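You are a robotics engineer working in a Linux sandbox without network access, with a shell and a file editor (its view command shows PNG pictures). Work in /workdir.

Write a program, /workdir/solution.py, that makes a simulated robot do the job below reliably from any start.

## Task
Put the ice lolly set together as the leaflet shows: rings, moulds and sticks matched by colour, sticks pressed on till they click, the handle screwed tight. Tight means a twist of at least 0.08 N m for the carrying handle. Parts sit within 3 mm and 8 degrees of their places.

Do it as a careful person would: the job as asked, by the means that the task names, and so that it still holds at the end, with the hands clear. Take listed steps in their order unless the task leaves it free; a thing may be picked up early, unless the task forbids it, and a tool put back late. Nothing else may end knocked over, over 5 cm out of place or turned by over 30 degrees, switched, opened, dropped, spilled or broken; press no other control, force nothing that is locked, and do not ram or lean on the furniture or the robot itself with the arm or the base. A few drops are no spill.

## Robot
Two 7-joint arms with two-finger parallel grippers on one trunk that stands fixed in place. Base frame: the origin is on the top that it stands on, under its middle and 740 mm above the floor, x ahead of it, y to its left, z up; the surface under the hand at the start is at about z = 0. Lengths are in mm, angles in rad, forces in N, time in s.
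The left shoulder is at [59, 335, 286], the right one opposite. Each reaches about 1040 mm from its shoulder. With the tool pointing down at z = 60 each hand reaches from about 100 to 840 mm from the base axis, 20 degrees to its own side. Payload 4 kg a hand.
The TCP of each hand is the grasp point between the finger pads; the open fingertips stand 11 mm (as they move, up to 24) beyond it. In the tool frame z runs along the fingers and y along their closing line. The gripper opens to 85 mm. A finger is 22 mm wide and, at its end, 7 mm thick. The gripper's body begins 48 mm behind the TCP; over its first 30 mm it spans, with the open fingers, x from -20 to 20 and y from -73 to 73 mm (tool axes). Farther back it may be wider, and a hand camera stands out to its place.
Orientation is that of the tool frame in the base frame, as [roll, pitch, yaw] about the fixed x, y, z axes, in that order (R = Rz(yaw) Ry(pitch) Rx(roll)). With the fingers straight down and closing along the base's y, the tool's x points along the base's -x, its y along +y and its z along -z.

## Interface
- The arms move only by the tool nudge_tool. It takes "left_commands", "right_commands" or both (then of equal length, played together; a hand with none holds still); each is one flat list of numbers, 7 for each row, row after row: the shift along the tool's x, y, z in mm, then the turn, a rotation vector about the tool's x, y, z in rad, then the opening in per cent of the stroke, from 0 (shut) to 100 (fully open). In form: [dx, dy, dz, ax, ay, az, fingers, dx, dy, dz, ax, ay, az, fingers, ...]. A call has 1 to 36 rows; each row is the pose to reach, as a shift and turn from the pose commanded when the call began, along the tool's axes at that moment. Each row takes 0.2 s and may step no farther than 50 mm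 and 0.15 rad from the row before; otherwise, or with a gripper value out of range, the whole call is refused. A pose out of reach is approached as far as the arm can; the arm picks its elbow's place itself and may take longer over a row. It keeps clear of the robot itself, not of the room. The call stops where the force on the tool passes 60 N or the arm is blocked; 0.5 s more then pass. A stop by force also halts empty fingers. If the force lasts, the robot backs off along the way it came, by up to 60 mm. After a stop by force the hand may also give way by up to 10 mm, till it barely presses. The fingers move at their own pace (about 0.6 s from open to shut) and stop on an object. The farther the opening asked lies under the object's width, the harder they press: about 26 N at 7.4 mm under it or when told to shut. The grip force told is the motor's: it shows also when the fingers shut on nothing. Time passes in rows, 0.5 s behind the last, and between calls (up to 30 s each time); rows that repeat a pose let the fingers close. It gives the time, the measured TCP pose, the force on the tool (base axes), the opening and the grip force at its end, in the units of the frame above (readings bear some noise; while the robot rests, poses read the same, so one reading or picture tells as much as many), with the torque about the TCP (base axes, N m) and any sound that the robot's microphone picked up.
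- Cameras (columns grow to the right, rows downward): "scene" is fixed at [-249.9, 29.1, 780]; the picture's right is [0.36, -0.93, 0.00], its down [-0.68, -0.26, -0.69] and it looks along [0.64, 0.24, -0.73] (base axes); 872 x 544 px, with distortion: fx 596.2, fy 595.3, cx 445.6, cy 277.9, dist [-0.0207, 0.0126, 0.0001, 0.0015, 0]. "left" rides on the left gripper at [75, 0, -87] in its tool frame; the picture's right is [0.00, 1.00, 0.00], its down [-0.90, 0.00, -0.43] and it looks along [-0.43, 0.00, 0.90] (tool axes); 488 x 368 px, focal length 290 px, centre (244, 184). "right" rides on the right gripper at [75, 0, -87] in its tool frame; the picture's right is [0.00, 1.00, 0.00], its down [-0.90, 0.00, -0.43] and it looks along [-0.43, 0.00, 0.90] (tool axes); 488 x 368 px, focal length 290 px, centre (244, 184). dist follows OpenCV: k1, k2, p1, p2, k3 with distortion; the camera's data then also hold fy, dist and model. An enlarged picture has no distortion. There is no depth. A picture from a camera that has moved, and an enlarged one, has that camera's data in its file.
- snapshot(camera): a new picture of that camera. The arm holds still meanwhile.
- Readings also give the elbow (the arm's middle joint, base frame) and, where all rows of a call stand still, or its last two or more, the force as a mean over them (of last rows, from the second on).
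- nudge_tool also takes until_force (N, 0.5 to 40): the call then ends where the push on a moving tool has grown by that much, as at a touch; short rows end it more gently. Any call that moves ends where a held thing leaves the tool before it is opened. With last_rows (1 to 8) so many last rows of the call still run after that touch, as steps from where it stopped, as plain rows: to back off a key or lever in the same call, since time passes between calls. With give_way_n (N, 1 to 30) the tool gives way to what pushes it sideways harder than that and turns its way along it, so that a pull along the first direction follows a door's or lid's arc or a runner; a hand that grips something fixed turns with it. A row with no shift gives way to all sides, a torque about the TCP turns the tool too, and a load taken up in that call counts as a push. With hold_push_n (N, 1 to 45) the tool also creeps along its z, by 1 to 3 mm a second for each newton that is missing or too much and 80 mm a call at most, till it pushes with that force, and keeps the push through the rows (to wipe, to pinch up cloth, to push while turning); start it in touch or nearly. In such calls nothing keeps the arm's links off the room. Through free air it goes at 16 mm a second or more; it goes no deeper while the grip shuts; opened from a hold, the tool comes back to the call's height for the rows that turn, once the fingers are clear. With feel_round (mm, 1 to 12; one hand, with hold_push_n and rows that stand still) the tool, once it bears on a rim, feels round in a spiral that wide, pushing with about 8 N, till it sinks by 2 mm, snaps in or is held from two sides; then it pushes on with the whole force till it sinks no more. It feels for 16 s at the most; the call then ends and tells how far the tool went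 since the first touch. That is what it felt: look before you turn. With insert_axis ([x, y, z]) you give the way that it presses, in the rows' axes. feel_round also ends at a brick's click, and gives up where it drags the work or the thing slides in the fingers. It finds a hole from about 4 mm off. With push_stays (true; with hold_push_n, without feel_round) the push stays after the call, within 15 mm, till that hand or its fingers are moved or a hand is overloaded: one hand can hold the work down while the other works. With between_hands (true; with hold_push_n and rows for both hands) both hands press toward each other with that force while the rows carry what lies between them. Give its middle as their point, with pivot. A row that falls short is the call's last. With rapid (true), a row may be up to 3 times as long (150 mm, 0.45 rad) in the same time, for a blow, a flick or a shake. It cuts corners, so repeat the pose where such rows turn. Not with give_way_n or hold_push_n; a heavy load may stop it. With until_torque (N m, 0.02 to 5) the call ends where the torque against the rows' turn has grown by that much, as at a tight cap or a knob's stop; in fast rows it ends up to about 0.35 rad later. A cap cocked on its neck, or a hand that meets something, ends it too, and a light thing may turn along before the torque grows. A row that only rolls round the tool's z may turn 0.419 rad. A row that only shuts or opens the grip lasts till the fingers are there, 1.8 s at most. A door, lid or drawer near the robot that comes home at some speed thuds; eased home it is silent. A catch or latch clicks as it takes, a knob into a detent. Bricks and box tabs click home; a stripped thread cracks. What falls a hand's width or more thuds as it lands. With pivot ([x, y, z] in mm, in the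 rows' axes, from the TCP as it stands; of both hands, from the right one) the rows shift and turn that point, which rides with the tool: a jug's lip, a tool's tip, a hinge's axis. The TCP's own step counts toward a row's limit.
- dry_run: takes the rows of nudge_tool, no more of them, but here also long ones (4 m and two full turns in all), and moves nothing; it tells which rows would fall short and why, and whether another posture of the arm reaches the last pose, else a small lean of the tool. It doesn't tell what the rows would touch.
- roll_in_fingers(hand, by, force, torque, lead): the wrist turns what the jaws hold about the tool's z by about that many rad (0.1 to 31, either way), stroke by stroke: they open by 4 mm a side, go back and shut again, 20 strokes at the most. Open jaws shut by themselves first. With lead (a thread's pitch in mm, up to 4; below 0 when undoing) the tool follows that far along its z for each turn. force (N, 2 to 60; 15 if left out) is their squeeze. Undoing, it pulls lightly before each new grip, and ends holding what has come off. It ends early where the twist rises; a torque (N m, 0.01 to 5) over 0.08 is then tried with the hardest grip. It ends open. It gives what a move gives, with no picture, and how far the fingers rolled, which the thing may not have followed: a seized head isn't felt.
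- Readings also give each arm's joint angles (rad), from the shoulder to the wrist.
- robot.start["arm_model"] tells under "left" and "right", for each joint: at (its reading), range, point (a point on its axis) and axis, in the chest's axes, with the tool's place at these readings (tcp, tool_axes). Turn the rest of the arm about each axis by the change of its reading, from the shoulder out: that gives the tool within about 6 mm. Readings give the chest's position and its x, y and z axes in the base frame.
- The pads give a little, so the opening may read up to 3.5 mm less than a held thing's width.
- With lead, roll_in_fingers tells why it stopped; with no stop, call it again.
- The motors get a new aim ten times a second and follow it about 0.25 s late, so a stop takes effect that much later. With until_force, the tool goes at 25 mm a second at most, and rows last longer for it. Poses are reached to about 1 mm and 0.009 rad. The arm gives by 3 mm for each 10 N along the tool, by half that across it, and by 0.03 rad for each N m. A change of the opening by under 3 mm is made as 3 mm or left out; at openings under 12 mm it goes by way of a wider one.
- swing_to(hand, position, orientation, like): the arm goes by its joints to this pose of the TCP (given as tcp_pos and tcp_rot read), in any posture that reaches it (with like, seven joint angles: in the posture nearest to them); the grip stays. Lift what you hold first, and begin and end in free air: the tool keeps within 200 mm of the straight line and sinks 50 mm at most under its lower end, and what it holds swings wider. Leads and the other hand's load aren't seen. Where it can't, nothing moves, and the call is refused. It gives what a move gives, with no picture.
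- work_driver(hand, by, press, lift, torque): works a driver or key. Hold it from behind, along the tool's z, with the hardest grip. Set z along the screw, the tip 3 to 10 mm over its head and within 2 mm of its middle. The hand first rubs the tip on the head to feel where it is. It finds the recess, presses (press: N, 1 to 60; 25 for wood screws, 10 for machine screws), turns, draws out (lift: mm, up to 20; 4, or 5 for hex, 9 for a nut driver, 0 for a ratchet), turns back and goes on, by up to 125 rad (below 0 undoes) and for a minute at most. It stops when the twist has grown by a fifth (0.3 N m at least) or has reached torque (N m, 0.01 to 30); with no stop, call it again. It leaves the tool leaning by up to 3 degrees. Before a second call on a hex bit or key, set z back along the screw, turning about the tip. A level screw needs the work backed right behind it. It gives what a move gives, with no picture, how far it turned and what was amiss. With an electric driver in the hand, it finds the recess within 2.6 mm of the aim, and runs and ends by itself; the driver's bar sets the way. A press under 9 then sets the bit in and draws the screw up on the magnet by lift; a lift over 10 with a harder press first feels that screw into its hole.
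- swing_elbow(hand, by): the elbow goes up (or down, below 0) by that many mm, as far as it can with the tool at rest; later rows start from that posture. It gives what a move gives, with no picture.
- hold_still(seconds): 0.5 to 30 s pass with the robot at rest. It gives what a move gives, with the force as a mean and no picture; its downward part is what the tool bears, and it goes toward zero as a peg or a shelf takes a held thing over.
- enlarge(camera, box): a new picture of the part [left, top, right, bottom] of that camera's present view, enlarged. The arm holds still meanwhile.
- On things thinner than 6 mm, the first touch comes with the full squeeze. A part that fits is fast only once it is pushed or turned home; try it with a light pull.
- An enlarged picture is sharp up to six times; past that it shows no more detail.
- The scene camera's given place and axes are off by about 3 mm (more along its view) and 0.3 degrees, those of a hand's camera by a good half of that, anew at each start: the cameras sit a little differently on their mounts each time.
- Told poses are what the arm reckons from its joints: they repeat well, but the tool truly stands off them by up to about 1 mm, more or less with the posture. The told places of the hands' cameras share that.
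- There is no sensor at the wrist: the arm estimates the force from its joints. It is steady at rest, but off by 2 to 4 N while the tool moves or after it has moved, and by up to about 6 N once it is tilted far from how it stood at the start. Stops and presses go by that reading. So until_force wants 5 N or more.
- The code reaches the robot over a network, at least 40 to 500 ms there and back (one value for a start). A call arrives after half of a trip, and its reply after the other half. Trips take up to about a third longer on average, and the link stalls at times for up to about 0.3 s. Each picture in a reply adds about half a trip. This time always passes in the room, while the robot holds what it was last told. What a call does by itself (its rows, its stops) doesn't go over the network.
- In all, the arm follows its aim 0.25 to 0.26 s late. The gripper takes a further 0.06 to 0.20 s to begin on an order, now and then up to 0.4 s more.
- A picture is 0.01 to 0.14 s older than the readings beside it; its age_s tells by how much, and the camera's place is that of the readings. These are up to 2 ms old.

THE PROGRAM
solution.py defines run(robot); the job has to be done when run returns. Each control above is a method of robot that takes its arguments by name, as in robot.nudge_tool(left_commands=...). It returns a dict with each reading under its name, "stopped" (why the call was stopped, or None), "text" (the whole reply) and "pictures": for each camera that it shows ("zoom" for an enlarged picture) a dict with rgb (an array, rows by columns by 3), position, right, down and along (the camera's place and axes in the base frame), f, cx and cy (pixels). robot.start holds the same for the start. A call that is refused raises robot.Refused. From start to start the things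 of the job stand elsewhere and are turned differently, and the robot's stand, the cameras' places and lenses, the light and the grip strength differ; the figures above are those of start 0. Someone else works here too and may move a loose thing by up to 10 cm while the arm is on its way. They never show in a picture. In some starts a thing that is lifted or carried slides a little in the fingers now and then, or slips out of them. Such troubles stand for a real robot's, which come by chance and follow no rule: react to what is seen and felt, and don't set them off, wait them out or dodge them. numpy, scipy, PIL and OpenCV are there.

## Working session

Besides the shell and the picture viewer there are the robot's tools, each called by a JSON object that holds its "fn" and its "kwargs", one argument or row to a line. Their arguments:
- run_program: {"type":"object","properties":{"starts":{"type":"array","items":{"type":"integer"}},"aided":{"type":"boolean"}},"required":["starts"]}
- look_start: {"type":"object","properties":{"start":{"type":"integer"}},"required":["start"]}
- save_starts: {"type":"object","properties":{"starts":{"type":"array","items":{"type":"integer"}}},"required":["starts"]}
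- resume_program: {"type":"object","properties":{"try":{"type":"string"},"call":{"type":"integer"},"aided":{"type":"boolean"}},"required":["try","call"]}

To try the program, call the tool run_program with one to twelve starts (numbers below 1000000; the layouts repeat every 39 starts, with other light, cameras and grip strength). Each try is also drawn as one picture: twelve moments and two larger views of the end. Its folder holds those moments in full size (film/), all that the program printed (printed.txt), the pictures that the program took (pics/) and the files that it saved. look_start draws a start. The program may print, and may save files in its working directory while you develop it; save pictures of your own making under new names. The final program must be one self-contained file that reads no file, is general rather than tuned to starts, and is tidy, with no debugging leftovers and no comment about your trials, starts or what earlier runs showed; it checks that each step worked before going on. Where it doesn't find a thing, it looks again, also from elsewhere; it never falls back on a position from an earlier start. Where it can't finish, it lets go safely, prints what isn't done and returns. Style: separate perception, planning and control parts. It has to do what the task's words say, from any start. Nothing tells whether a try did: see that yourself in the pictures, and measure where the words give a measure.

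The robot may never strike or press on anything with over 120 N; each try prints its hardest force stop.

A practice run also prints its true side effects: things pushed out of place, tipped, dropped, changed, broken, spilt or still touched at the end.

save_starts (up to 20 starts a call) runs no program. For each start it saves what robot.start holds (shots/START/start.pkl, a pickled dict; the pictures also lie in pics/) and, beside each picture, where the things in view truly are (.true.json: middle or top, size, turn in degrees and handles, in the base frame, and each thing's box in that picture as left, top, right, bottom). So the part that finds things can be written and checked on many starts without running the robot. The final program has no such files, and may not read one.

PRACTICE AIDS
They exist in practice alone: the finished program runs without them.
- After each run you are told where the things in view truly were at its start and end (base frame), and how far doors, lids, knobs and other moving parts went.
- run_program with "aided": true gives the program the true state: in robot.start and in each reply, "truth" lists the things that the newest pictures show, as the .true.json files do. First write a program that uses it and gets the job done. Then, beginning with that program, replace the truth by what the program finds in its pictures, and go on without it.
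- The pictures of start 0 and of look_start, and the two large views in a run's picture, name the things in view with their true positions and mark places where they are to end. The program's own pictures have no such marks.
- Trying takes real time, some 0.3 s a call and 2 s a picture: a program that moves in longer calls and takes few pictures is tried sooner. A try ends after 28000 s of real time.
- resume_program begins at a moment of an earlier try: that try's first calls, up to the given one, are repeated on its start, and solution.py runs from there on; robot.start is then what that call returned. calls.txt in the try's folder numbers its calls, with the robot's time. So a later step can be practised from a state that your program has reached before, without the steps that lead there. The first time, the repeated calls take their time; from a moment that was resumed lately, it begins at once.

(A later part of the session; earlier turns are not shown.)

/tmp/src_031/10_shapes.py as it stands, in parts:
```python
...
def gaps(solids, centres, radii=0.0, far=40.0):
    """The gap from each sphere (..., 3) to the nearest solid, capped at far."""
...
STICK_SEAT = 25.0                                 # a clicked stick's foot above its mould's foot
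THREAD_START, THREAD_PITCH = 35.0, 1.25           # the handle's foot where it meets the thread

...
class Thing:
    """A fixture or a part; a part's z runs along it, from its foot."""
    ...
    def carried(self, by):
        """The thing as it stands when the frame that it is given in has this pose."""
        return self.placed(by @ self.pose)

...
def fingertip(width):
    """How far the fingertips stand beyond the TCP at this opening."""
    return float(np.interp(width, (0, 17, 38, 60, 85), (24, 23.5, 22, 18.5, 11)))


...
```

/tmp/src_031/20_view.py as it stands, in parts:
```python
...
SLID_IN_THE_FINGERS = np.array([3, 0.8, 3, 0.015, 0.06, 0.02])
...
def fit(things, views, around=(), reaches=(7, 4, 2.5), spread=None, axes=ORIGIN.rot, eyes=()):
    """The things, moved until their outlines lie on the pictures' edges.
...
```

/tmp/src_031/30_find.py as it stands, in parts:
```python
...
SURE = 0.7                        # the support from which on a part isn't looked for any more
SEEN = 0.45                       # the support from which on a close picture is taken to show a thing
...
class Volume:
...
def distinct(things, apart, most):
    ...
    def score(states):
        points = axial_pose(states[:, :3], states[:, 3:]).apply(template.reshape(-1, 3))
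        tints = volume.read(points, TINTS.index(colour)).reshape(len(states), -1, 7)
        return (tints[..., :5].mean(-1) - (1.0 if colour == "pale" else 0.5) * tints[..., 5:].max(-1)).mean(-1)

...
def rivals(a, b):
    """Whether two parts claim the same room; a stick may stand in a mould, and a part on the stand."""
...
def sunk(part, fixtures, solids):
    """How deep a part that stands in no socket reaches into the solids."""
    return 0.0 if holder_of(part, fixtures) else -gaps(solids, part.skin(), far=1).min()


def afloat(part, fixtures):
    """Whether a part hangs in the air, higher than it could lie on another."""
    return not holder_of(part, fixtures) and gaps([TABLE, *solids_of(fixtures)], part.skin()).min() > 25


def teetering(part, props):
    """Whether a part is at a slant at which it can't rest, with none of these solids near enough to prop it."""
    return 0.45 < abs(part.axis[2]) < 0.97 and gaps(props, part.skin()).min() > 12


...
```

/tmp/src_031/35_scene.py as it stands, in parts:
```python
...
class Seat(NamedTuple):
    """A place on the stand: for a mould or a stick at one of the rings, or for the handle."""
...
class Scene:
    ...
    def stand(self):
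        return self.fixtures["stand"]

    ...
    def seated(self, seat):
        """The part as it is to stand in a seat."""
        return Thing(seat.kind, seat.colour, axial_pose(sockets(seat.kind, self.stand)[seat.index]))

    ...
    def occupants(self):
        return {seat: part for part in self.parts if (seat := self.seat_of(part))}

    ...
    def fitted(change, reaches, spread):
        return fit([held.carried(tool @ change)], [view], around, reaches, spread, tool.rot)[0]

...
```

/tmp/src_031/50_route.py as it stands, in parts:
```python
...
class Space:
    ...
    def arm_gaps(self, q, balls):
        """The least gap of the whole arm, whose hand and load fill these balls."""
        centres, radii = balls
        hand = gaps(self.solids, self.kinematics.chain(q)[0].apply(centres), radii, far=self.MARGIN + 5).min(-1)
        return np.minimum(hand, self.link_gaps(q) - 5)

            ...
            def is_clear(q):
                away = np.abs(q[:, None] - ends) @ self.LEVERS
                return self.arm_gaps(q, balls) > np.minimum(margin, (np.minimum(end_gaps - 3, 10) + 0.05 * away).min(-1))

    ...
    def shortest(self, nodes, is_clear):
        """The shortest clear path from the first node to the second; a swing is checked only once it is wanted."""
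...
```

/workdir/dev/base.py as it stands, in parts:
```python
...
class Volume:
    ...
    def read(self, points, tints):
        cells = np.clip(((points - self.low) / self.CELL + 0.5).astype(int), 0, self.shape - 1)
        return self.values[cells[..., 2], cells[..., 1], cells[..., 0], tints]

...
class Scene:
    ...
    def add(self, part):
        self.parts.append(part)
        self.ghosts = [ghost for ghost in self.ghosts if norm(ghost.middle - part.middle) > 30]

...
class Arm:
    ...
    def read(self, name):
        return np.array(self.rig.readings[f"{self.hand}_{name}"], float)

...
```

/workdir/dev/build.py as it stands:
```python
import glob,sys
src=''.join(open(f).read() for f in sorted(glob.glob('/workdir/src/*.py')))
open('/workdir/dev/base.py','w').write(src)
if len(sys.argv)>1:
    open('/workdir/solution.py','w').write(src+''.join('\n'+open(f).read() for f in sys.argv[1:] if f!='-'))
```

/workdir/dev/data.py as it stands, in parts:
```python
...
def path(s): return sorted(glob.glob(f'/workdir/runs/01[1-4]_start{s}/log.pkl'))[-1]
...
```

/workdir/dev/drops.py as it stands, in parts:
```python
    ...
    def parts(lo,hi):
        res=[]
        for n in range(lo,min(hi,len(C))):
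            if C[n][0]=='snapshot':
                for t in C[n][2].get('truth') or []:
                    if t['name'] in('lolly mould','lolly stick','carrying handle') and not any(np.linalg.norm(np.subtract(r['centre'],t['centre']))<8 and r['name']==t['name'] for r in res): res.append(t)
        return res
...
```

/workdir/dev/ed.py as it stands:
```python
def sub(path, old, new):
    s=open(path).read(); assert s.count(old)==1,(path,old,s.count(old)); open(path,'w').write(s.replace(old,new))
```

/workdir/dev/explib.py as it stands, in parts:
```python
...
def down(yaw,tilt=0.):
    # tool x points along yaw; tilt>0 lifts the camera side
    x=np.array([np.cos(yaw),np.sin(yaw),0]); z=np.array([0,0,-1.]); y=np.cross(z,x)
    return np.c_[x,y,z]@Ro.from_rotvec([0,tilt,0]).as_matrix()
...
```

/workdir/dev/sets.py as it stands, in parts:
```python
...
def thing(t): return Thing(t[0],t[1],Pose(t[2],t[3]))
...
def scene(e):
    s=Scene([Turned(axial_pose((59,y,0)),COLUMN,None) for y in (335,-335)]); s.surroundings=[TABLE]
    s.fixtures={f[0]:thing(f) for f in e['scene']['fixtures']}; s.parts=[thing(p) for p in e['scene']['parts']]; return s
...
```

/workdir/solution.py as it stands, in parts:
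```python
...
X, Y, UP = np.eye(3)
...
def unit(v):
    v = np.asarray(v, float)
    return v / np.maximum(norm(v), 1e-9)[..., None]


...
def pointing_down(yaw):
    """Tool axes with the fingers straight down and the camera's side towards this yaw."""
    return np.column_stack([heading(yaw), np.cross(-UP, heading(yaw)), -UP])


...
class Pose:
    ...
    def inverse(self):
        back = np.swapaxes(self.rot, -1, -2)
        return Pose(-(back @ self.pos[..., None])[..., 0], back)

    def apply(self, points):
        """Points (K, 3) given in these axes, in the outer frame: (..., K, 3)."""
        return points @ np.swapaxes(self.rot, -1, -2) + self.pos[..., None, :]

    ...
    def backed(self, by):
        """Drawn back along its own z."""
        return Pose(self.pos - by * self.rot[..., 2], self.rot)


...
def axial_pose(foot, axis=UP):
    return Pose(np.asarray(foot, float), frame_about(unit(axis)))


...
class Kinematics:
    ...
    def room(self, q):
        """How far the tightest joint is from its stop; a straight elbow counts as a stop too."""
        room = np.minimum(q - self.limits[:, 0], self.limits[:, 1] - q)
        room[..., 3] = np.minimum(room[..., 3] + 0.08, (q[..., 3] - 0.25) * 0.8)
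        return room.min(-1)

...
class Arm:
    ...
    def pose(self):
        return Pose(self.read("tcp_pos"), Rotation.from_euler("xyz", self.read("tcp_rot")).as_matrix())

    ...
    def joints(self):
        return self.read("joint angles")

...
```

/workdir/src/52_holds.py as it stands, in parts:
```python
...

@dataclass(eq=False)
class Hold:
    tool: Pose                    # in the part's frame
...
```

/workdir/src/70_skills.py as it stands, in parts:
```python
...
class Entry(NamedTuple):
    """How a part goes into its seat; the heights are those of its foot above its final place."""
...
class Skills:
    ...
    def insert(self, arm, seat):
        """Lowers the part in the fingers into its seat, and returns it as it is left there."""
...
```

```bash
cd /workdir; cat src/70_skills.py src/80_job.py
```

```text
# ======================================================================================
# Control: the skills
# ======================================================================================

class Trouble(Exception):
    """A step didn't go as planned."""


class Surprise(Trouble):
    """The things aren't where they were thought to be."""


class Misfit(Trouble):
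    """A part can't go into its seat as it is held."""


class Change(Trouble):
    """Something has shifted a little: it is known where to, but the step has to be planned anew."""


class Entry(NamedTuple):
    """How a part goes into its seat; the heights are those of its foot above its final place."""
    rim: float                    # here it meets the opening
    sinking: tuple                # from there it sinks at least and at most so far if it has found it
    rest: float                   # here it stops by itself
    push: float


# A stick that gets no farther than the rim has its blade in the mould all the same; it is pressed home afterwards.
ENTRIES = {"mould": Entry(26, (7, 34), 0, 9), "stick": Entry(4, (-8, 12), 0, 22), "handle": Entry(14, (5.5, 12.5), 5, 7)}
# Where the hands look at the table from: x, y and the direction of the look in degrees.
LOOKOUTS = {
    "left": [(300, 480, -30), (380, 620, -70), (570, 560, -130), (420, 440, -140), (340, 270, -175), (590, 330, 160),
             (520, 330, 80), (330, 330, 60)],
    "right": [(270, 130, -10), (240, -60, 10), (260, -150, -60), (380, -90, -130), (340, 60, -180), (390, -60, 110),
              (230, 60, 110)],
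}
FAR_LOOKOUTS = {"left": [(300, 520, 170), (420, 720, 20), (560, 600, 45), (680, 450, 10)],
                "right": [(180, 170, -150), (160, -180, 150)]}
LOOKOUT_HEIGHT = 380.0
GUARD = 12.0                      # a push that ends a move which isn't meant to touch anything
MOST_SLIDES = 2                   # a part that has slid more often, or far, is set down and taken anew
CLEARANCE = 18.0                  # a part is lined up this high over the opening of its seat
PRESS, SCREW_PUSH = 32.0, 12.0
GIVE = 0.75                       # mm that an arm gives at most for each N that it pushes with
YIELDING = 0.15                   # mm that a turning hand gives way for each N from the side
TIGHT = 0.15                      # the twist asked for, with a margin
MOST_TURNING = 40.0


def tool_for(arm, goal):
    """The tool's pose, turned as little as may be, at which the part in the fingers is placed like the goal."""
    tool = arm.pose
    rot = rotation_onto(tool.rot @ arm.held.axis, goal.axis) @ tool.rot
    return Pose(goal.pose.pos - rot @ arm.held.pose.pos, rot)


class Skills:
    """What the robot can do to the scene; each skill checks its outcome and keeps the scene up to date."""

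    def __init__(self, rig, scene, planner):
        self.rig, self.scene, self.planner = rig, scene, planner
        self.eyes = {hand: Eye() for hand in HANDS}
        self.pressed = set()      # the seats whose stick has been pressed without a click

    # ---------------------------------------------------------------- moving and looking

    def travel(self, arm, tool, joints, to_seat=False):
        """Takes a hand through free air to a pose, in about the posture given; to a seat only while its hold is good."""
        joints = joints if (exact := arm.kinematics.solve(tool, joints)) is None else exact
        for stride in (0.9, 0.6, 0.4, 0.3, 0.2):
            route = self.planner.route(arm.hand, joints, arm.balls())
            if route is None:
                raise Trouble("no clear way for the arm")
            stops = [q for a, b in zip(route, route[1:])
                     for q in np.linspace(a, b, int(np.abs(b - a)[:6].max() / stride) + 2)[1:]]
            for q in stops:
                if to_seat:
                    self.check_hold(arm)
                stopped = arm.swing(tool if q is stops[-1] else arm.kinematics.forward(q), q)
                self.check_grip(arm)
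                if stopped and not stopped.startswith("refused"):
                    raise Surprise(f"the arm was stopped: {stopped}")
                if stopped or not arm.kinematics.alike(arm.joints, q):
                    break
            else:
                return
        raise Trouble("the arm can't take the way planned")

    def park(self, arm):
        parked = PARKED[arm.hand]
        if not arm.kinematics.alike(arm.joints, parked):
            self.travel(arm, arm.kinematics.forward(parked), parked)

    def begin_with(self, hand):
        self.park(self.rig.arms[other_hand(hand)])
        return self.rig.arms[hand]

    def move(self, arm, goal, step=20.0, **options):
        """A straight move that is meant to touch nothing."""
        stopped = arm.glide(goal, step, **options)
        self.check_grip(arm)
        if stopped:
            raise Surprise(f"the hand was stopped: {stopped}")

    @contextmanager
    def way_back(self, arm, way):
        """If what is done within goes wrong, the hand comes out along this way, as far as where it began."""
        start = arm.commanded.pos
        try:
            yield
        except Trouble:
            arm.glide(arm.commanded.shifted(way * (way @ (start - arm.commanded.pos))), 15)
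            raise

    def look(self, arm):
        picture = self.rig.robot.snapshot(camera=arm.hand)["pictures"][arm.hand]
        return View(picture, self.eyes[arm.hand], arm.pose, arm.width)

    def look_past_load(self, arm):
        """A picture of the scene, after the place of any part in the fingers has been checked in it."""
        view = self.look(arm)
        if arm.held:
            before, arm.held = arm.held, check_held(arm.held, view, arm.pose, self.scene.solids())
            slid = arm.held.offset_from(before)
            arm.slides += (slid > 5) + MOST_SLIDES * (slid > 35)
            view.open *= view.beside(arm.held.carried(arm.pose).solids, margin=1.5)
        return view

    def survey(self, again):
        """Looks the table over; if again, to its far ends and from places that stray a little from the usual."""
        views = []
        for hand in HANDS:
            arm, mine, lookouts = self.begin_with(hand), [], LOOKOUTS[hand] + again * FAR_LOOKOUTS[hand]
            for x, y, direction in lookouts + again * self.planner.rng.uniform(-25, 25, (len(lookouts), 3)):
                height = LOOKOUT_HEIGHT + (50 if arm.held else 0)
                tool = Pose(np.array([x, y, height]), pointing_down(np.radians(direction + 180)))
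                if (joints := self.planner.posture(hand, tool)) is not None:
                    self.travel(arm, tool, joints)
                    mine.append(self.look_past_load(arm))
            if self.eyes[hand].wood is None:
                self.eyes[hand].balance(mine)
            views += mine
        held = [arm.held.carried(arm.pose) for arm in self.rig.arms.values() if arm.held]
        return self.scene.take_in(views, list(self.eyes.values()), held, wide=again)

    # ---------------------------------------------------------------- taking and letting go

    def check_grip(self, arm):
        if arm.held and arm.width < 4:
            name, arm.held = arm.held.name, None
            raise Surprise(f"the {name} slipped out of the fingers")

    def grasp(self, access):
        """Shuts the fingers on a part, looking at it on the way there; returns the arm and the part as seen."""
        arm, part, views = self.begin_with(access.hand), access.part, []
        arm.set_fingers(access.opening)
        self.travel(arm, access.tool.backed(STANDOFF), access.backed)
        with self.way_back(arm, -access.tool.rot[:, 2]):
            for distance in (45, 0):
                views.append(self.look(arm))
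                part = self.scene.check_part(part, views)
                if part is None:
                    raise self.missed(access.part, "isn't where it was")
                if part.offset_from(access.part) > 9:
                    raise Change(f"the {part.name} lies differently")
                goal = arm.aim_for(access.tool_at(part).backed(distance))
                if not arm.can_glide(goal):
                    raise Trouble(f"the hand can't get to the {part.name}")
                self.move(arm, goal, until_force=GUARD)
            arm.set_fingers(0)
            if not access.hold.fits(arm.width):
                arm.set_fingers(access.opening)
                raise self.missed(part, "isn't between the fingers")
        return arm, part

    def missed(self, part, how):
        """The surprise that a part isn't there; it won't be believed in so readily again."""
        self.scene.ghosts.append(part)
        return Surprise(f"the {part.name} {how}")

    def take(self, access):
        arm, part = self.grasp(access)
        self.scene.parts.remove(part)
        arm.held, arm.first_width, arm.slides = part.carried(arm.pose.inverse()), arm.width, 0
        lifted = arm.commanded.shifted(STANDOFF * access.way)
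        if arm.glide(arm.commanded.shifted(STANDOFF / 2 * access.way), 5, until_force=20) and arm.width > 4:
            self.let_go(arm, access.opening, arm.held.carried(arm.pose))
            raise Surprise(f"the {part.name} doesn't come away")
        arm.glide(lifted, 20)
        self.check_grip(arm)
        self.look_past_load(arm)

    def shove(self, shove):
        """Pushes a part away with the shut fingers; where it ends has to be seen afterwards."""
        arm = self.begin_with(shove.hand)
        arm.set_fingers(0)
        self.travel(arm, shove.tool.backed(STANDOFF), shove.backed)
        part = self.scene.check_part(shove.part, [self.look(arm)])
        if part is None or part.offset_from(shove.part) > 9:
            raise self.missed(shove.part, "isn't where it was")
        with self.way_back(arm, -shove.tool.rot[:, 2]):
            self.move(arm, arm.aim_for(shove.tool.shifted(part.middle - shove.part.middle)), until_force=GUARD)
        arm.glide(arm.commanded.shifted(shove.by), 4, until_force=8)
        self.move(arm, arm.commanded.shifted(-5 * unit(shove.by)))
        self.move(arm, arm.commanded.backed(STANDOFF), 15)

    def let_go(self, arm, opening, part=None):
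        """Opens the fingers and draws the hand back; part is what it held, as it is left."""
        arm.held = None
        if part:
            self.scene.add(part)
        arm.set_fingers(opening)
        self.move(arm, arm.commanded.backed(STANDOFF), 15)

    def put(self, transfer):
        """Puts the part in the fingers where a transfer has it end."""
        access = transfer.put
        arm = self.begin_with(access.hand)
        self.travel(arm, access.tool.shifted(STANDOFF * access.way), access.lifted, to_seat=bool(transfer.seat))
        with self.way_back(arm, access.way):
            part = self.insert(arm, transfer.seat) if transfer.seat else self.set_down(arm, access.part)
        self.let_go(arm, access.opening, part)
        found = self.scene.check_part(part, [self.look(arm)])
        if found is None or (transfer.seat and found.offset_from(part) > 8):
            raise self.missed(part, "isn't where it was put")

    def check_load(self, arm):
        """As look_past_load, for a step that has been planned for the part as it sat in the fingers."""
        before, view = arm.slides, self.look_past_load(arm)
        if before < arm.slides <= 2 * MOST_SLIDES:
            raise Change(f"the {arm.held.name} has slid in the fingers")
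        return view

    def check_hold(self, arm):
        """A part that sits at the fingers' very edge, or in a way that can't be told, isn't taken over the stand."""
        unclear = arm.held.support < (0.6 if arm.slides and abs(arm.held.axis[2]) < 0.95 else GLIMPSED)
        if unclear or arm.slides > MOST_SLIDES or arm.width < arm.first_width - 1.3:
            raise Misfit(f"the {arm.held.name} is held badly")

    def set_down(self, arm, rest):
        """Lowers the part in the fingers till it touches the table; returns it as it is left."""
        self.check_load(arm)
        tool = arm.aim_for(tool_for(arm, rest))
        if not arm.glide(tool.shifted(25 * UP), until_force=GUARD):
            arm.glide(tool.shifted(-7 * UP), 1.0, until_force=5)
        self.check_grip(arm)
        return rest

    # ---------------------------------------------------------------- seating

    def insert(self, arm, seat):
        """Lowers the part in the fingers into its seat, and returns it as it is left there."""
        hover = arm.commanded.pos
        for _ in range(2):
            if self.close_in(arm, seat) and self.feel_for(arm, seat):
                part = self.scene.seated(seat)
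                return part.placed(part.pose.shifted(ENTRIES[seat.kind].rest * UP))
            self.move(arm, arm.commanded.shifted((hover - arm.commanded.pos) * UP))
        raise Misfit(f"the {arm.held.name} doesn't go into its place")

    def close_in(self, arm, seat):
        """Brings the part in the fingers just over its seat, with a look before and after; tells whether it got there."""
        views = [self.check_load(arm)]
        self.check_hold(arm)
        self.check_stand(views)
        tool = arm.aim_for(tool_for(arm, self.scene.seated(seat)))
        if arm.glide(tool.shifted((ENTRIES[seat.kind].rim + CLEARANCE) * UP), until_force=GUARD):
            self.check_grip(arm)
            return False
        self.check_stand([*views, self.check_load(arm)])
        return True

    def check_stand(self, views):
        before = self.scene.stand
        if not self.scene.check_stand(views):
            raise Surprise("the stand isn't where it was")
        if self.scene.stand.offset_from(before) > 12:
            raise Change("the stand has moved")

    def feel_for(self, arm, seat):
        """Pushes the part down at its seat, and feels round for the opening if need be; tells whether it went in."""
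        entry, goal = ENTRIES[seat.kind], self.scene.seated(seat)
        tool, rim, (least, most) = arm.aim_for(tool_for(arm, goal)), entry.rim, entry.sinking

        def height():
            self.check_grip(arm)
            return (arm.held.carried(arm.pose).pose.pos - goal.pose.pos)[2]

        def touch_down(beside, above):
            """Comes down beside the aim from this far above the rim; tells whether the part bears on something."""
            self.move(arm, arm.commanded.shifted((tool.pos + (rim + above) * UP - arm.commanded.pos) * UP), 3)
            self.move(arm, tool.shifted(beside + (rim + above) * UP), 3)
            return arm.glide(tool.shifted(beside + (rim - most - GIVE * entry.push) * UP), 1.5, until_force=entry.push)

        self.rig.sounds.clear()
        if seat.kind == "handle":             # it sinks so little that the stud's top is felt first, off the middle
            if not touch_down(6 * tool.rot[:, 1], CLEARANCE) or abs(height() - rim) > 10:
                return False
            rim = height()
        touched = touch_down(0 * X, 5 if seat.kind == "handle" else CLEARANCE)
        if touched and -10 < rim - height() < least:
            arm.feel_round(entry.push)
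        if seat.kind == "stick" and self.rig.heard_a_click():
            self.scene.fastened.add(seat)
        return seat in self.scene.fastened or (least < rim - height() < most and bool(touched))

    def press(self, access, seat):
        """Takes a stick that stands in its mould from the top, and presses it home.

        One that stays silent at the second try as well has clicked before."""
        arm, _ = self.grasp(access)
        self.rig.sounds.clear()
        arm.glide(arm.commanded.shifted(-(6 + GIVE * PRESS) * UP), 1.5, until_force=PRESS)
        self.let_go(arm, access.opening)
        if not self.rig.heard_a_click() and seat not in self.pressed:
            self.pressed.add(seat)
            raise Trouble(f"the {access.part.name} didn't click")
        self.scene.fastened.add(seat)

    def screw(self, access, seat):
        """Turns the handle down stroke by stroke till it is tight."""
        arm, handle = self.grasp(access)
        arm.set_fingers(access.opening)
        back, forth = self.planner.free_roll(arm.hand, arm.balls(), handle)
        slack = []                # readings of the twist with no load on the wrist
        for _ in range(8):
            arm.roll(back / 8)
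            slack.append(arm.twist)
        start, turned = arm.pose, 0.0
        while turned < MOST_TURNING and seat not in self.scene.fastened:
            arm.set_fingers(0)
            if not access.hold.fits(arm.width):
                break
            if self.stroke(arm, forth - back, slack):
                self.scene.fastened.add(seat)
            arm.set_fingers(access.opening)
            turned += max(arm.rolled_from(start), 0.5)
            arm.roll(-arm.rolled_from(start))
            arm.glide(arm.aim_for(start.shifted(-min(THREAD_PITCH * turned / (2 * np.pi), 5) * UP)))
        self.let_go(arm, access.opening)
        if seat not in self.scene.fastened:
            raise Surprise("the handle didn't get tight")

    def stroke(self, arm, angle, slack):
        """Turns the handle by steps, short ones where it stiffens; tells whether it is tight.

        The readings scatter, so what they show beyond the twist wanted is summed up till there is no doubt."""
        start, excess = arm.pose, 0.0
        for _ in range(30):
            twist = self.bear_and_turn(arm, 0.08 if excess else 0.4)
            excess = max(excess + twist - np.median(slack) - TIGHT, 0.0)
            if not excess:
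                slack.append(twist)
            sliding_off = arm.pose.pos[2] < start.pos[2] - 6
            if excess > 0.4 or sliding_off or arm.rolled_from(start) > angle - (0 if excess else 0.3):
                break
        return excess > 0.4

    def bear_and_turn(self, arm, angle):
        """Turns the hand, bearing down so that the stand stays put and yielding sideways; returns the twist left."""
        aside = YIELDING * arm.read("contact_force") @ arm.pose.rot[:, :2]
        arm.play(np.outer([0.5, 1, 1, 1], [*aside, 0, 0, 0, angle]), hold_push_n=SCREW_PUSH, push_stays=True)
        return arm.twist

    # ---------------------------------------------------------------- ending

    def put_down_here(self, arm):
        """Lowers the part in the fingers straight down till it touches something, and lets it go."""
        lowest = arm.held.carried(arm.pose).skin()[:, 2].min()
        arm.glide(arm.commanded.shifted(-(lowest + 3) * UP), 3, until_force=5)
        self.let_go(arm, arm.width + 15)


# ======================================================================================
# The job
# ======================================================================================

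class Job:
    """Works out the next step from the state of the scene, does it, and looks again after any trouble."""

    MOST_STEPS, MOST_SURVEYS = 120, 20
    PATIENCE = 4                  # so many dead ends are looked into before a step is left unfinished

    def __init__(self, robot):
        self.rig = Rig(robot)
        self.scene = Scene([arm.kinematics.column for arm in self.rig.arms.values()])
        self.planner = Planner(self.scene, self.rig.arms)
        self.skills = Skills(self.rig, self.scene, self.planner)
        self.transfer = None      # the one under way
        self.surveys, self.dead_ends = 0, 0
        self.doubtful = True      # whether the table has to be looked over before anything else
        self.giving_up = False    # whether it has to be once the part in the fingers is set down

    def missing(self):
        """What remains to be done, in words."""
        if len(self.scene.fixtures) < len(FIXTURES):
            return [f"the {kind} wasn't found" for kind in FIXTURES if kind not in self.scene.fixtures]
        occupants = self.scene.occupants()
        return [f"a {self.scene.seated(seat).name} is " + ("not fastened" if seat in occupants else "not in its place")
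                for seat in SEATS if seat not in occupants or (seat.kind != "mould" and seat not in self.scene.fastened)]

    def survey(self):
        self.surveys, self.giving_up = self.surveys + 1, False
        self.doubtful = not self.skills.survey(again=self.surveys > 1)

    @contextmanager
    def trying(self, access):
        """If what is done by this access goes wrong, another is preferred from then on."""
        try:
            yield
        except Trouble as trouble:
            if not isinstance(trouble, Change):
                self.planner.shun(access)
            raise

    def step(self):
        """Does one step; tells whether there was any to do."""
        if self.rig.held:
            onward = self.planner.onward(self.transfer, self.rig.held)
            if onward is None:
                raise Surprise("no place for the part in the fingers")
            self.transfer = onward
            with self.trying(onward.put):
                self.skills.put(onward)
            self.doubtful, self.giving_up = self.giving_up, False
            return True
        for seat, part in self.scene.occupants().items():
            if seat.kind != "mould" and seat not in self.scene.fastened and (access := self.planner.from_the_top(part)):
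                with self.trying(access):
                    (self.skills.press if seat.kind == "stick" else self.skills.screw)(access, seat)
                return True
        self.transfer = self.planner.next_transfer(skipping=self.dead_ends > self.PATIENCE)
        if self.transfer:
            with self.trying(self.transfer.take):
                self.skills.take(self.transfer.take)
        return self.transfer is not None

    def loosen(self):
        """At a dead end, a part that can't be taken is pushed out into the open; in any case the table is looked over."""
        self.dead_ends += 1
        self.doubtful = True
        if shove := self.planner.next_shove():
            with self.trying(shove):
                self.skills.shove(shove)

    def react_to(self, trouble):
        """A part in the fingers is set down before the table is looked over, unless that is what has gone wrong."""
        print(f"Trouble: {trouble}")
        if isinstance(trouble, (Misfit, Surprise)):
            if self.rig.held and not self.giving_up:
                self.transfer, self.giving_up = replace(self.transfer, put=None, seat=None), True
            else:
                self.doubtful = True

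    def work(self):
        for arm in self.rig.arms.values():
            arm.glide(arm.pose.shifted((LOOKOUT_HEIGHT + 10 - arm.pose.pos[2]) * UP))
        for _ in range(self.MOST_STEPS):
            try:
                if self.doubtful:
                    if self.surveys == self.MOST_SURVEYS:
                        return
                    self.survey()
                elif not self.step():
                    if not self.missing() or self.dead_ends > 2 * self.PATIENCE:
                        return
                    self.loosen()
            except Trouble as trouble:
                self.react_to(trouble)

    def finish(self):
        """Leaves both hands empty and clear of the work."""
        for arm in self.rig.arms.values():
            with suppress(Trouble):
                if arm.held:
                    self.skills.put_down_here(arm)
                self.skills.park(arm)


def run(robot):
    job = Job(robot)
    job.work()
    job.finish()
    print("Not done: " + "; ".join(job.missing()) if job.missing() else "The set is put together.")
```

```bash
cd /workdir; export OMP_NUM_THREADS=1 OPENBLAS_NUM_THREADS=1
python3 dev/build.py
cat > /tmp/unused.py <<'E'
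import ast,re,collections
src=open('/workdir/dev/base.py').read()
t=ast.parse(src)
loads=collections.Counter()
for n in ast.walk(t):
    if isinstance(n,ast.Name) and isinstance(n.ctx,ast.Load): loads[n.id]+=1
    if isinstance(n,ast.Attribute) and isinstance(n.ctx,ast.Load): loads[n.attr]+=1
defs=set()
for n in ast.walk(t):
    if isinstance(n,(ast.FunctionDef,ast.ClassDef)): defs.add((n.name,n.lineno))
    if isinstance(n,ast.Name) and isinstance(n.ctx,ast.Store): defs.add((n.id,n.lineno))
    if isinstance(n,ast.Attribute) and isinstance(n.ctx,ast.Store): defs.add((n.attr,n.lineno))
    if isinstance(n,(ast.Import,ast.ImportFrom)):
        for a in n.names: defs.add(((a.asname or a.name).split('.')[0],n.lineno))
for d,l in sorted(defs,key=lambda x:x[1]):
    if not loads[d] and not d.startswith('_'): print('unused',d,l)
# per-function unused args / locals
for f in ast.walk(t):
    if isinstance(f,ast.FunctionDef):
        used={n.id for n in ast.walk(f) if isinstance(n,ast.Name) and isinstance(n.ctx,ast.Load)}
        for a in f.args.args:
            if a.arg not in used and a.arg not in('self','cls'): print('arg',f.name,a.arg)
        for n in ast.walk(f):
            if isinstance(n,ast.Name) and isinstance(n.ctx,ast.Store) and n.id not in used and n.id!='_': print('local',f.name,n.id)
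E
python3 /tmp/unused.py; awk 'length>120{print FILENAME": "FNR": "length": "$0}' src/*.py; grep -n "truth\|open(\|pickle\|start[0-9]\|trial\|TODO\|debug" dev/base.py
```

```text
unused THREAD_START 299
local __init__ values
local __init__ values
local __init__ values
src/10_shapes.py: 309: 124:     linkage += [(x, (pad + 7) * (1 - t) + 13 * t, (tip - 44) * (1 - t) - 78 * t, 8) for x in (-12, 12) for t in (0.25, 0.6)]
src/20_view.py: 67: 124:             rings = [solid.pose.apply((radius + margin) * circle + height * UP) for height, radius in solid.profile.corners]
src/20_view.py: 117: 126:         keep &= gaps([solid], starts + sights * np.sinh(np.linspace(-2, 2, 51))[:, None] * 25, far=1).min(-1, initial=1) > 0.3
src/30_find.py: 155: 128:     best = [*(upright[(score(upright) > 0.2) | (kind == "handle")] if len(upright) else []), *states[scores > 0.25 * scores[0]]]
src/30_find.py: 179: 121:             found[thing.kind], = fit([thing], views, taken, reaches=(4, 2.5), eyes=eyes if thing.kind == "stand" else ())
src/30_find.py: 276: 122:             if sunk(guess, fixtures, solids) > 13 or afloat(guess, fixtures) or any(rivals(guess, part) for part in sure):
src/30_find.py: 288: 124:     candidates = [part for part in candidates if part.kind != "handle" or part.support > SURE or not teetering(part, props)]
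src/35_scene.py: 94: 121:         load = tuple(self.seated(seat).carried(self.stand.pose.inverse()) for seat in occupants if seat.kind != "handle")
src/35_scene.py: 110: 124:         """Finds everything but the parts held anew in pictures of the whole table; tells whether they show the fixtures."""
src/35_scene.py: 164: 124:         moved = [part for change in changes if (part := fitted(change, (8, 5, 3, 1.5), SLID_IN_THE_FINGERS)).support > SEEN]
src/50_route.py: 81: 121:                 return self.arm_gaps(q, balls) > np.minimum(margin, (np.minimum(end_gaps - 3, 10) + 0.05 * away).min(-1))
src/50_route.py: 84: 124:             path = self.shortest(np.vstack([ends, nodes[(self.kinematics.room(nodes) > 0.05) & is_clear(nodes)]]), is_clear)
src/52_holds.py: 149: 124:     poses = [(tip + lift * UP, lean @ pointing_down(k * np.pi / 4)) for lift in (3, 11) for lean in leans for k in range(8)]
src/52_holds.py: 155: 124:     costs += 0.8 * np.arccos(np.clip(-tools.rot[:, 2, 2], -1, 1)) ** 2 + 0.1 * (tools.backed(-fingertip(0)).pos - tip)[:, 2]
src/54_plan.py: 109: 123:                         found[hand, hold] = Access(hand, part, hold, tools[k], openings[k], way, *joints[n, 1:], totals[n])
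src/54_plan.py: 165: 121:         return [seat for seat in seats if (seat.kind, seat.colour) == (part.kind, part.colour) and seat not in occupants]
src/54_plan.py: 185: 123:         """A transfer that takes away one of the others, if alone or together they keep the hands from one of the parts."""
src/54_plan.py: 203: 128:         bare = [part for seat, part in occupants.items() if seat.kind == "mould" and Seat("stick", seat.index) not in occupants]
src/54_plan.py: 257: 122:         """The push that best frees a part of the present step; one towards the stand leads away from the table's edge."""
src/70_skills.py: 32: 121: ENTRIES = {"mould": Entry(26, (7, 34), 0, 9), "stick": Entry(4, (-8, 12), 0, 22), "handle": Entry(14, (5.5, 12.5), 5, 7)}
src/70_skills.py: 71: 121:         """Takes a hand through free air to a pose, in about the posture given; to a seat only while its hold is good."""
src/70_skills.py: 265: 122:         """Brings the part in the fingers just over its seat, with a look before and after; tells whether it got there."""
src/80_job.py: 29: 121:                 for seat in SEATS if seat not in occupants or (seat.kind != "mould" and seat not in self.scene.fastened)]
src/80_job.py: 68: 122:         """At a dead end, a part that can't be taken is pushed out into the open; in any case the table is looked over."""
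```

```bash
cd /workdir; export OMP_NUM_THREADS=1 OPENBLAS_NUM_THREADS=1
rm -rf /tmp/src_032; cp -r src /tmp/src_032
cat > /tmp/tidy.py <<'E'
import sys; sys.path.insert(0,'/workdir/dev')
from ed import sub
S='/workdir/src/'
sub(S+'10_shapes.py','THREAD_START, THREAD_PITCH = 35.0, 1.25           # the handle\'s foot where it meets the thread','THREAD_PITCH = 1.25')
sub(S+'10_shapes.py','''    linkage += [(x, (pad + 7) * (1 - t) + 13 * t, (tip - 44) * (1 - t) - 78 * t, 8) for x in (-12, 12) for t in (0.25, 0.6)]''',
'''    linkage += [(x, (pad + 7) * (1 - t) + 13 * t, (tip - 44) * (1 - t) - 78 * t, 8)
                for x in (-12, 12) for t in (0.25, 0.6)]''')
sub(S+'20_view.py','''            rings = [solid.pose.apply((radius + margin) * circle + height * UP) for height, radius in solid.profile.corners]''',
'''            rings = [solid.pose.apply((radius + margin) * circle + height * UP)
                     for height, radius in solid.profile.corners]''')
sub(S+'20_view.py','''        keep &= gaps([solid], starts + sights * np.sinh(np.linspace(-2, 2, 51))[:, None] * 25, far=1).min(-1, initial=1) > 0.3''',
'''        through = starts + sights * np.sinh(np.linspace(-2, 2, 51))[:, None] * 25
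        keep &= gaps([solid], through, far=1).min(-1, initial=1) > 0.3''')
sub(S+'30_find.py','''    best = [*(upright[(score(upright) > 0.2) | (kind == "handle")] if len(upright) else []), *states[scores > 0.25 * scores[0]]]
    return distinct((Thing(kind, colour, axial_pose(state[:3] - half * unit(state[3:]), state[3:]))
                     for state in best), 18, 50)''',
'''    standing = upright[(score(upright) > 0.2) | (kind == "handle")] if len(upright) else []
    return distinct((Thing(kind, colour, axial_pose(state[:3] - half * unit(state[3:]), state[3:]))
                     for state in (*standing, *states[scores > 0.25 * scores[0]])), 18, 50)''')
sub(S+'30_find.py','''            found[thing.kind], = fit([thing], views, taken, reaches=(4, 2.5), eyes=eyes if thing.kind == "stand" else ())''',
'''            unsettled = eyes if thing.kind == "stand" else ()
            found[thing.kind], = fit([thing], views, taken, reaches=(4, 2.5), eyes=unsettled)''')
sub(S+'30_find.py','''            if sunk(guess, fixtures, solids) > 13 or afloat(guess, fixtures) or any(rivals(guess, part) for part in sure):''',
'''            if (sunk(guess, fixtures, solids) > 13 or afloat(guess, fixtures)
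                    or any(rivals(guess, part) for part in sure)):''')
sub(S+'30_find.py','''    candidates = [part for part in candidates if part.kind != "handle" or part.support > SURE or not teetering(part, props)]''',
'''    candidates = [part for part in candidates
                  if part.kind != "handle" or part.support > SURE or not teetering(part, props)]''')
sub(S+'35_scene.py','''        load = tuple(self.seated(seat).carried(self.stand.pose.inverse()) for seat in occupants if seat.kind != "handle")''',
'''        into_stand = self.stand.pose.inverse()
        load = tuple(self.seated(seat).carried(into_stand) for seat in occupants if seat.kind != "handle")''')
sub(S+'35_scene.py','''"""Finds everything but the parts held anew in pictures of the whole table; tells whether they show the fixtures."""''',
'''"""Finds all but the parts held anew in pictures of the whole table; tells whether they show the fixtures."""''')
sub(S+'35_scene.py','''        moved = [part for change in changes if (part := fitted(change, (8, 5, 3, 1.5), SLID_IN_THE_FINGERS)).support > SEEN]''',
'''        tried = [fitted(change, (8, 5, 3, 1.5), SLID_IN_THE_FINGERS) for change in changes]
        moved = [part for part in tried if part.support > SEEN]''')
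sub(S+'50_route.py','''                return self.arm_gaps(q, balls) > np.minimum(margin, (np.minimum(end_gaps - 3, 10) + 0.05 * away).min(-1))''',
'''                wanted = np.minimum(margin, (np.minimum(end_gaps - 3, 10) + 0.05 * away).min(-1))
                return self.arm_gaps(q, balls) > wanted''')
sub(S+'50_route.py','''            path = self.shortest(np.vstack([ends, nodes[(self.kinematics.room(nodes) > 0.05) & is_clear(nodes)]]), is_clear)
            if path is not None:''',
'''            nodes = nodes[(self.kinematics.room(nodes) > 0.05) & is_clear(nodes)]
            if (path := self.shortest(np.vstack([ends, nodes]), is_clear)) is not None:''')
sub(S+'52_holds.py','''    poses = [(tip + lift * UP, lean @ pointing_down(k * np.pi / 4)) for lift in (3, 11) for lean in leans for k in range(8)]''',
'''    poses = [(tip + lift * UP, lean @ pointing_down(k * np.pi / 4))
             for lift in (3, 11) for lean in leans for k in range(8)]''')
sub(S+'52_holds.py','''    costs += 0.8 * np.arccos(np.clip(-tools.rot[:, 2, 2], -1, 1)) ** 2 + 0.1 * (tools.backed(-fingertip(0)).pos - tip)[:, 2]''',
'''    costs += leaning_cost(tools) + 0.1 * (tools.backed(-fingertip(0)).pos - tip)[:, 2]''')
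sub(S+'52_holds.py','''    costs += 0.8 * np.arccos(np.clip(-tools.rot[:, 2, 2], -1, 1)) ** 2
''','''    costs += leaning_cost(tools)
''')
sub(S+'52_holds.py','''@dataclass(eq=False)
class Access:''','''def leaning_cost(tools):
    """What tool poses (N) cost for not pointing straight down."""
    return 0.8 * np.arccos(np.clip(-tools.rot[:, 2, 2], -1, 1)) ** 2


@dataclass(eq=False)
class Access:''')
sub(S+'54_plan.py','''                        found[hand, hold] = Access(hand, part, hold, tools[k], openings[k], way, *joints[n, 1:], totals[n])''',
'''                        found[hand, hold] = Access(hand, part, hold, tools[k], openings[k], way,
                                                   *joints[n, 1:], totals[n])''')
sub(S+'54_plan.py','''        return [seat for seat in seats if (seat.kind, seat.colour) == (part.kind, part.colour) and seat not in occupants]''',
'''        return [seat for seat in seats
                if (seat.kind, seat.colour) == (part.kind, part.colour) and seat not in occupants]''')
sub(S+'54_plan.py','''"""A transfer that takes away one of the others, if alone or together they keep the hands from one of the parts."""''',
'''"""A transfer that takes away one of the others, if alone or together they keep the hands from a part."""''')
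sub(S+'54_plan.py','''        bare = [part for seat, part in occupants.items() if seat.kind == "mould" and Seat("stick", seat.index) not in occupants]''',
'''        bare = [part for seat, part in occupants.items()
                if seat.kind == "mould" and Seat("stick", seat.index) not in occupants]''')
sub(S+'54_plan.py','''"""The push that best frees a part of the present step; one towards the stand leads away from the table's edge."""''',
'''"""The push that best frees a part of the present step; towards the stand is away from the table's edge."""''')
sub(S+'70_skills.py','''ENTRIES = {"mould": Entry(26, (7, 34), 0, 9), "stick": Entry(4, (-8, 12), 0, 22), "handle": Entry(14, (5.5, 12.5), 5, 7)}''',
'''ENTRIES = {"mould": Entry(26, (7, 34), 0, 9),
           "stick": Entry(4, (-8, 12), 0, 22),
           "handle": Entry(14, (5.5, 12.5), 5, 7)}''')
sub(S+'70_skills.py','''"""Takes a hand through free air to a pose, in about the posture given; to a seat only while its hold is good."""''',
'''"""Takes a hand through free air to a pose, in about the posture given; to a seat only with a good hold."""''')
sub(S+'70_skills.py','''"""Brings the part in the fingers just over its seat, with a look before and after; tells whether it got there."""''',
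'''"""Brings the part held just over its seat, with a look before and after; tells whether it got there."""''')
sub(S+'80_job.py','''        occupants = self.scene.occupants()
        return [f"a {self.scene.seated(seat).name} is " + ("not fastened" if seat in occupants else "not in its place")
                for seat in SEATS if seat not in occupants or (seat.kind != "mould" and seat not in self.scene.fastened)]''',
'''        occupants = self.scene.occupants()
        done = [seat for seat in occupants if seat.kind == "mould" or seat in self.scene.fastened]
        return [f"a {self.scene.seated(seat).name} is " + ("not fastened" if seat in occupants else "not in its place")
                for seat in SEATS if seat not in done]''')
sub(S+'80_job.py','''"""At a dead end, a part that can't be taken is pushed out into the open; in any case the table is looked over."""''',
'''"""At a dead end, a part that can't be taken is pushed out into the open, and the table is looked over."""''')
E
python3 /tmp/tidy.py && python3 dev/build.py - && awk 'length>120{print FILENAME": "FNR": "length": "$0}' solution.py; python3 /tmp/unused.py; python3 -c "import solution; print('ok')"; wc solution.py; diff -r /tmp/src_032 src | grep -c '^[<>]'; tail -8 solution.py
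```

```text
local __init__ values
local __init__ values
local __init__ values
ok
  2454  14634 123529 solution.py
77
                self.skills.park(arm)


def run(robot):
    job = Job(robot)
    job.work()
    job.finish()
    print("Not done: " + "; ".join(job.missing()) if job.missing() else "The set is put together.")
```

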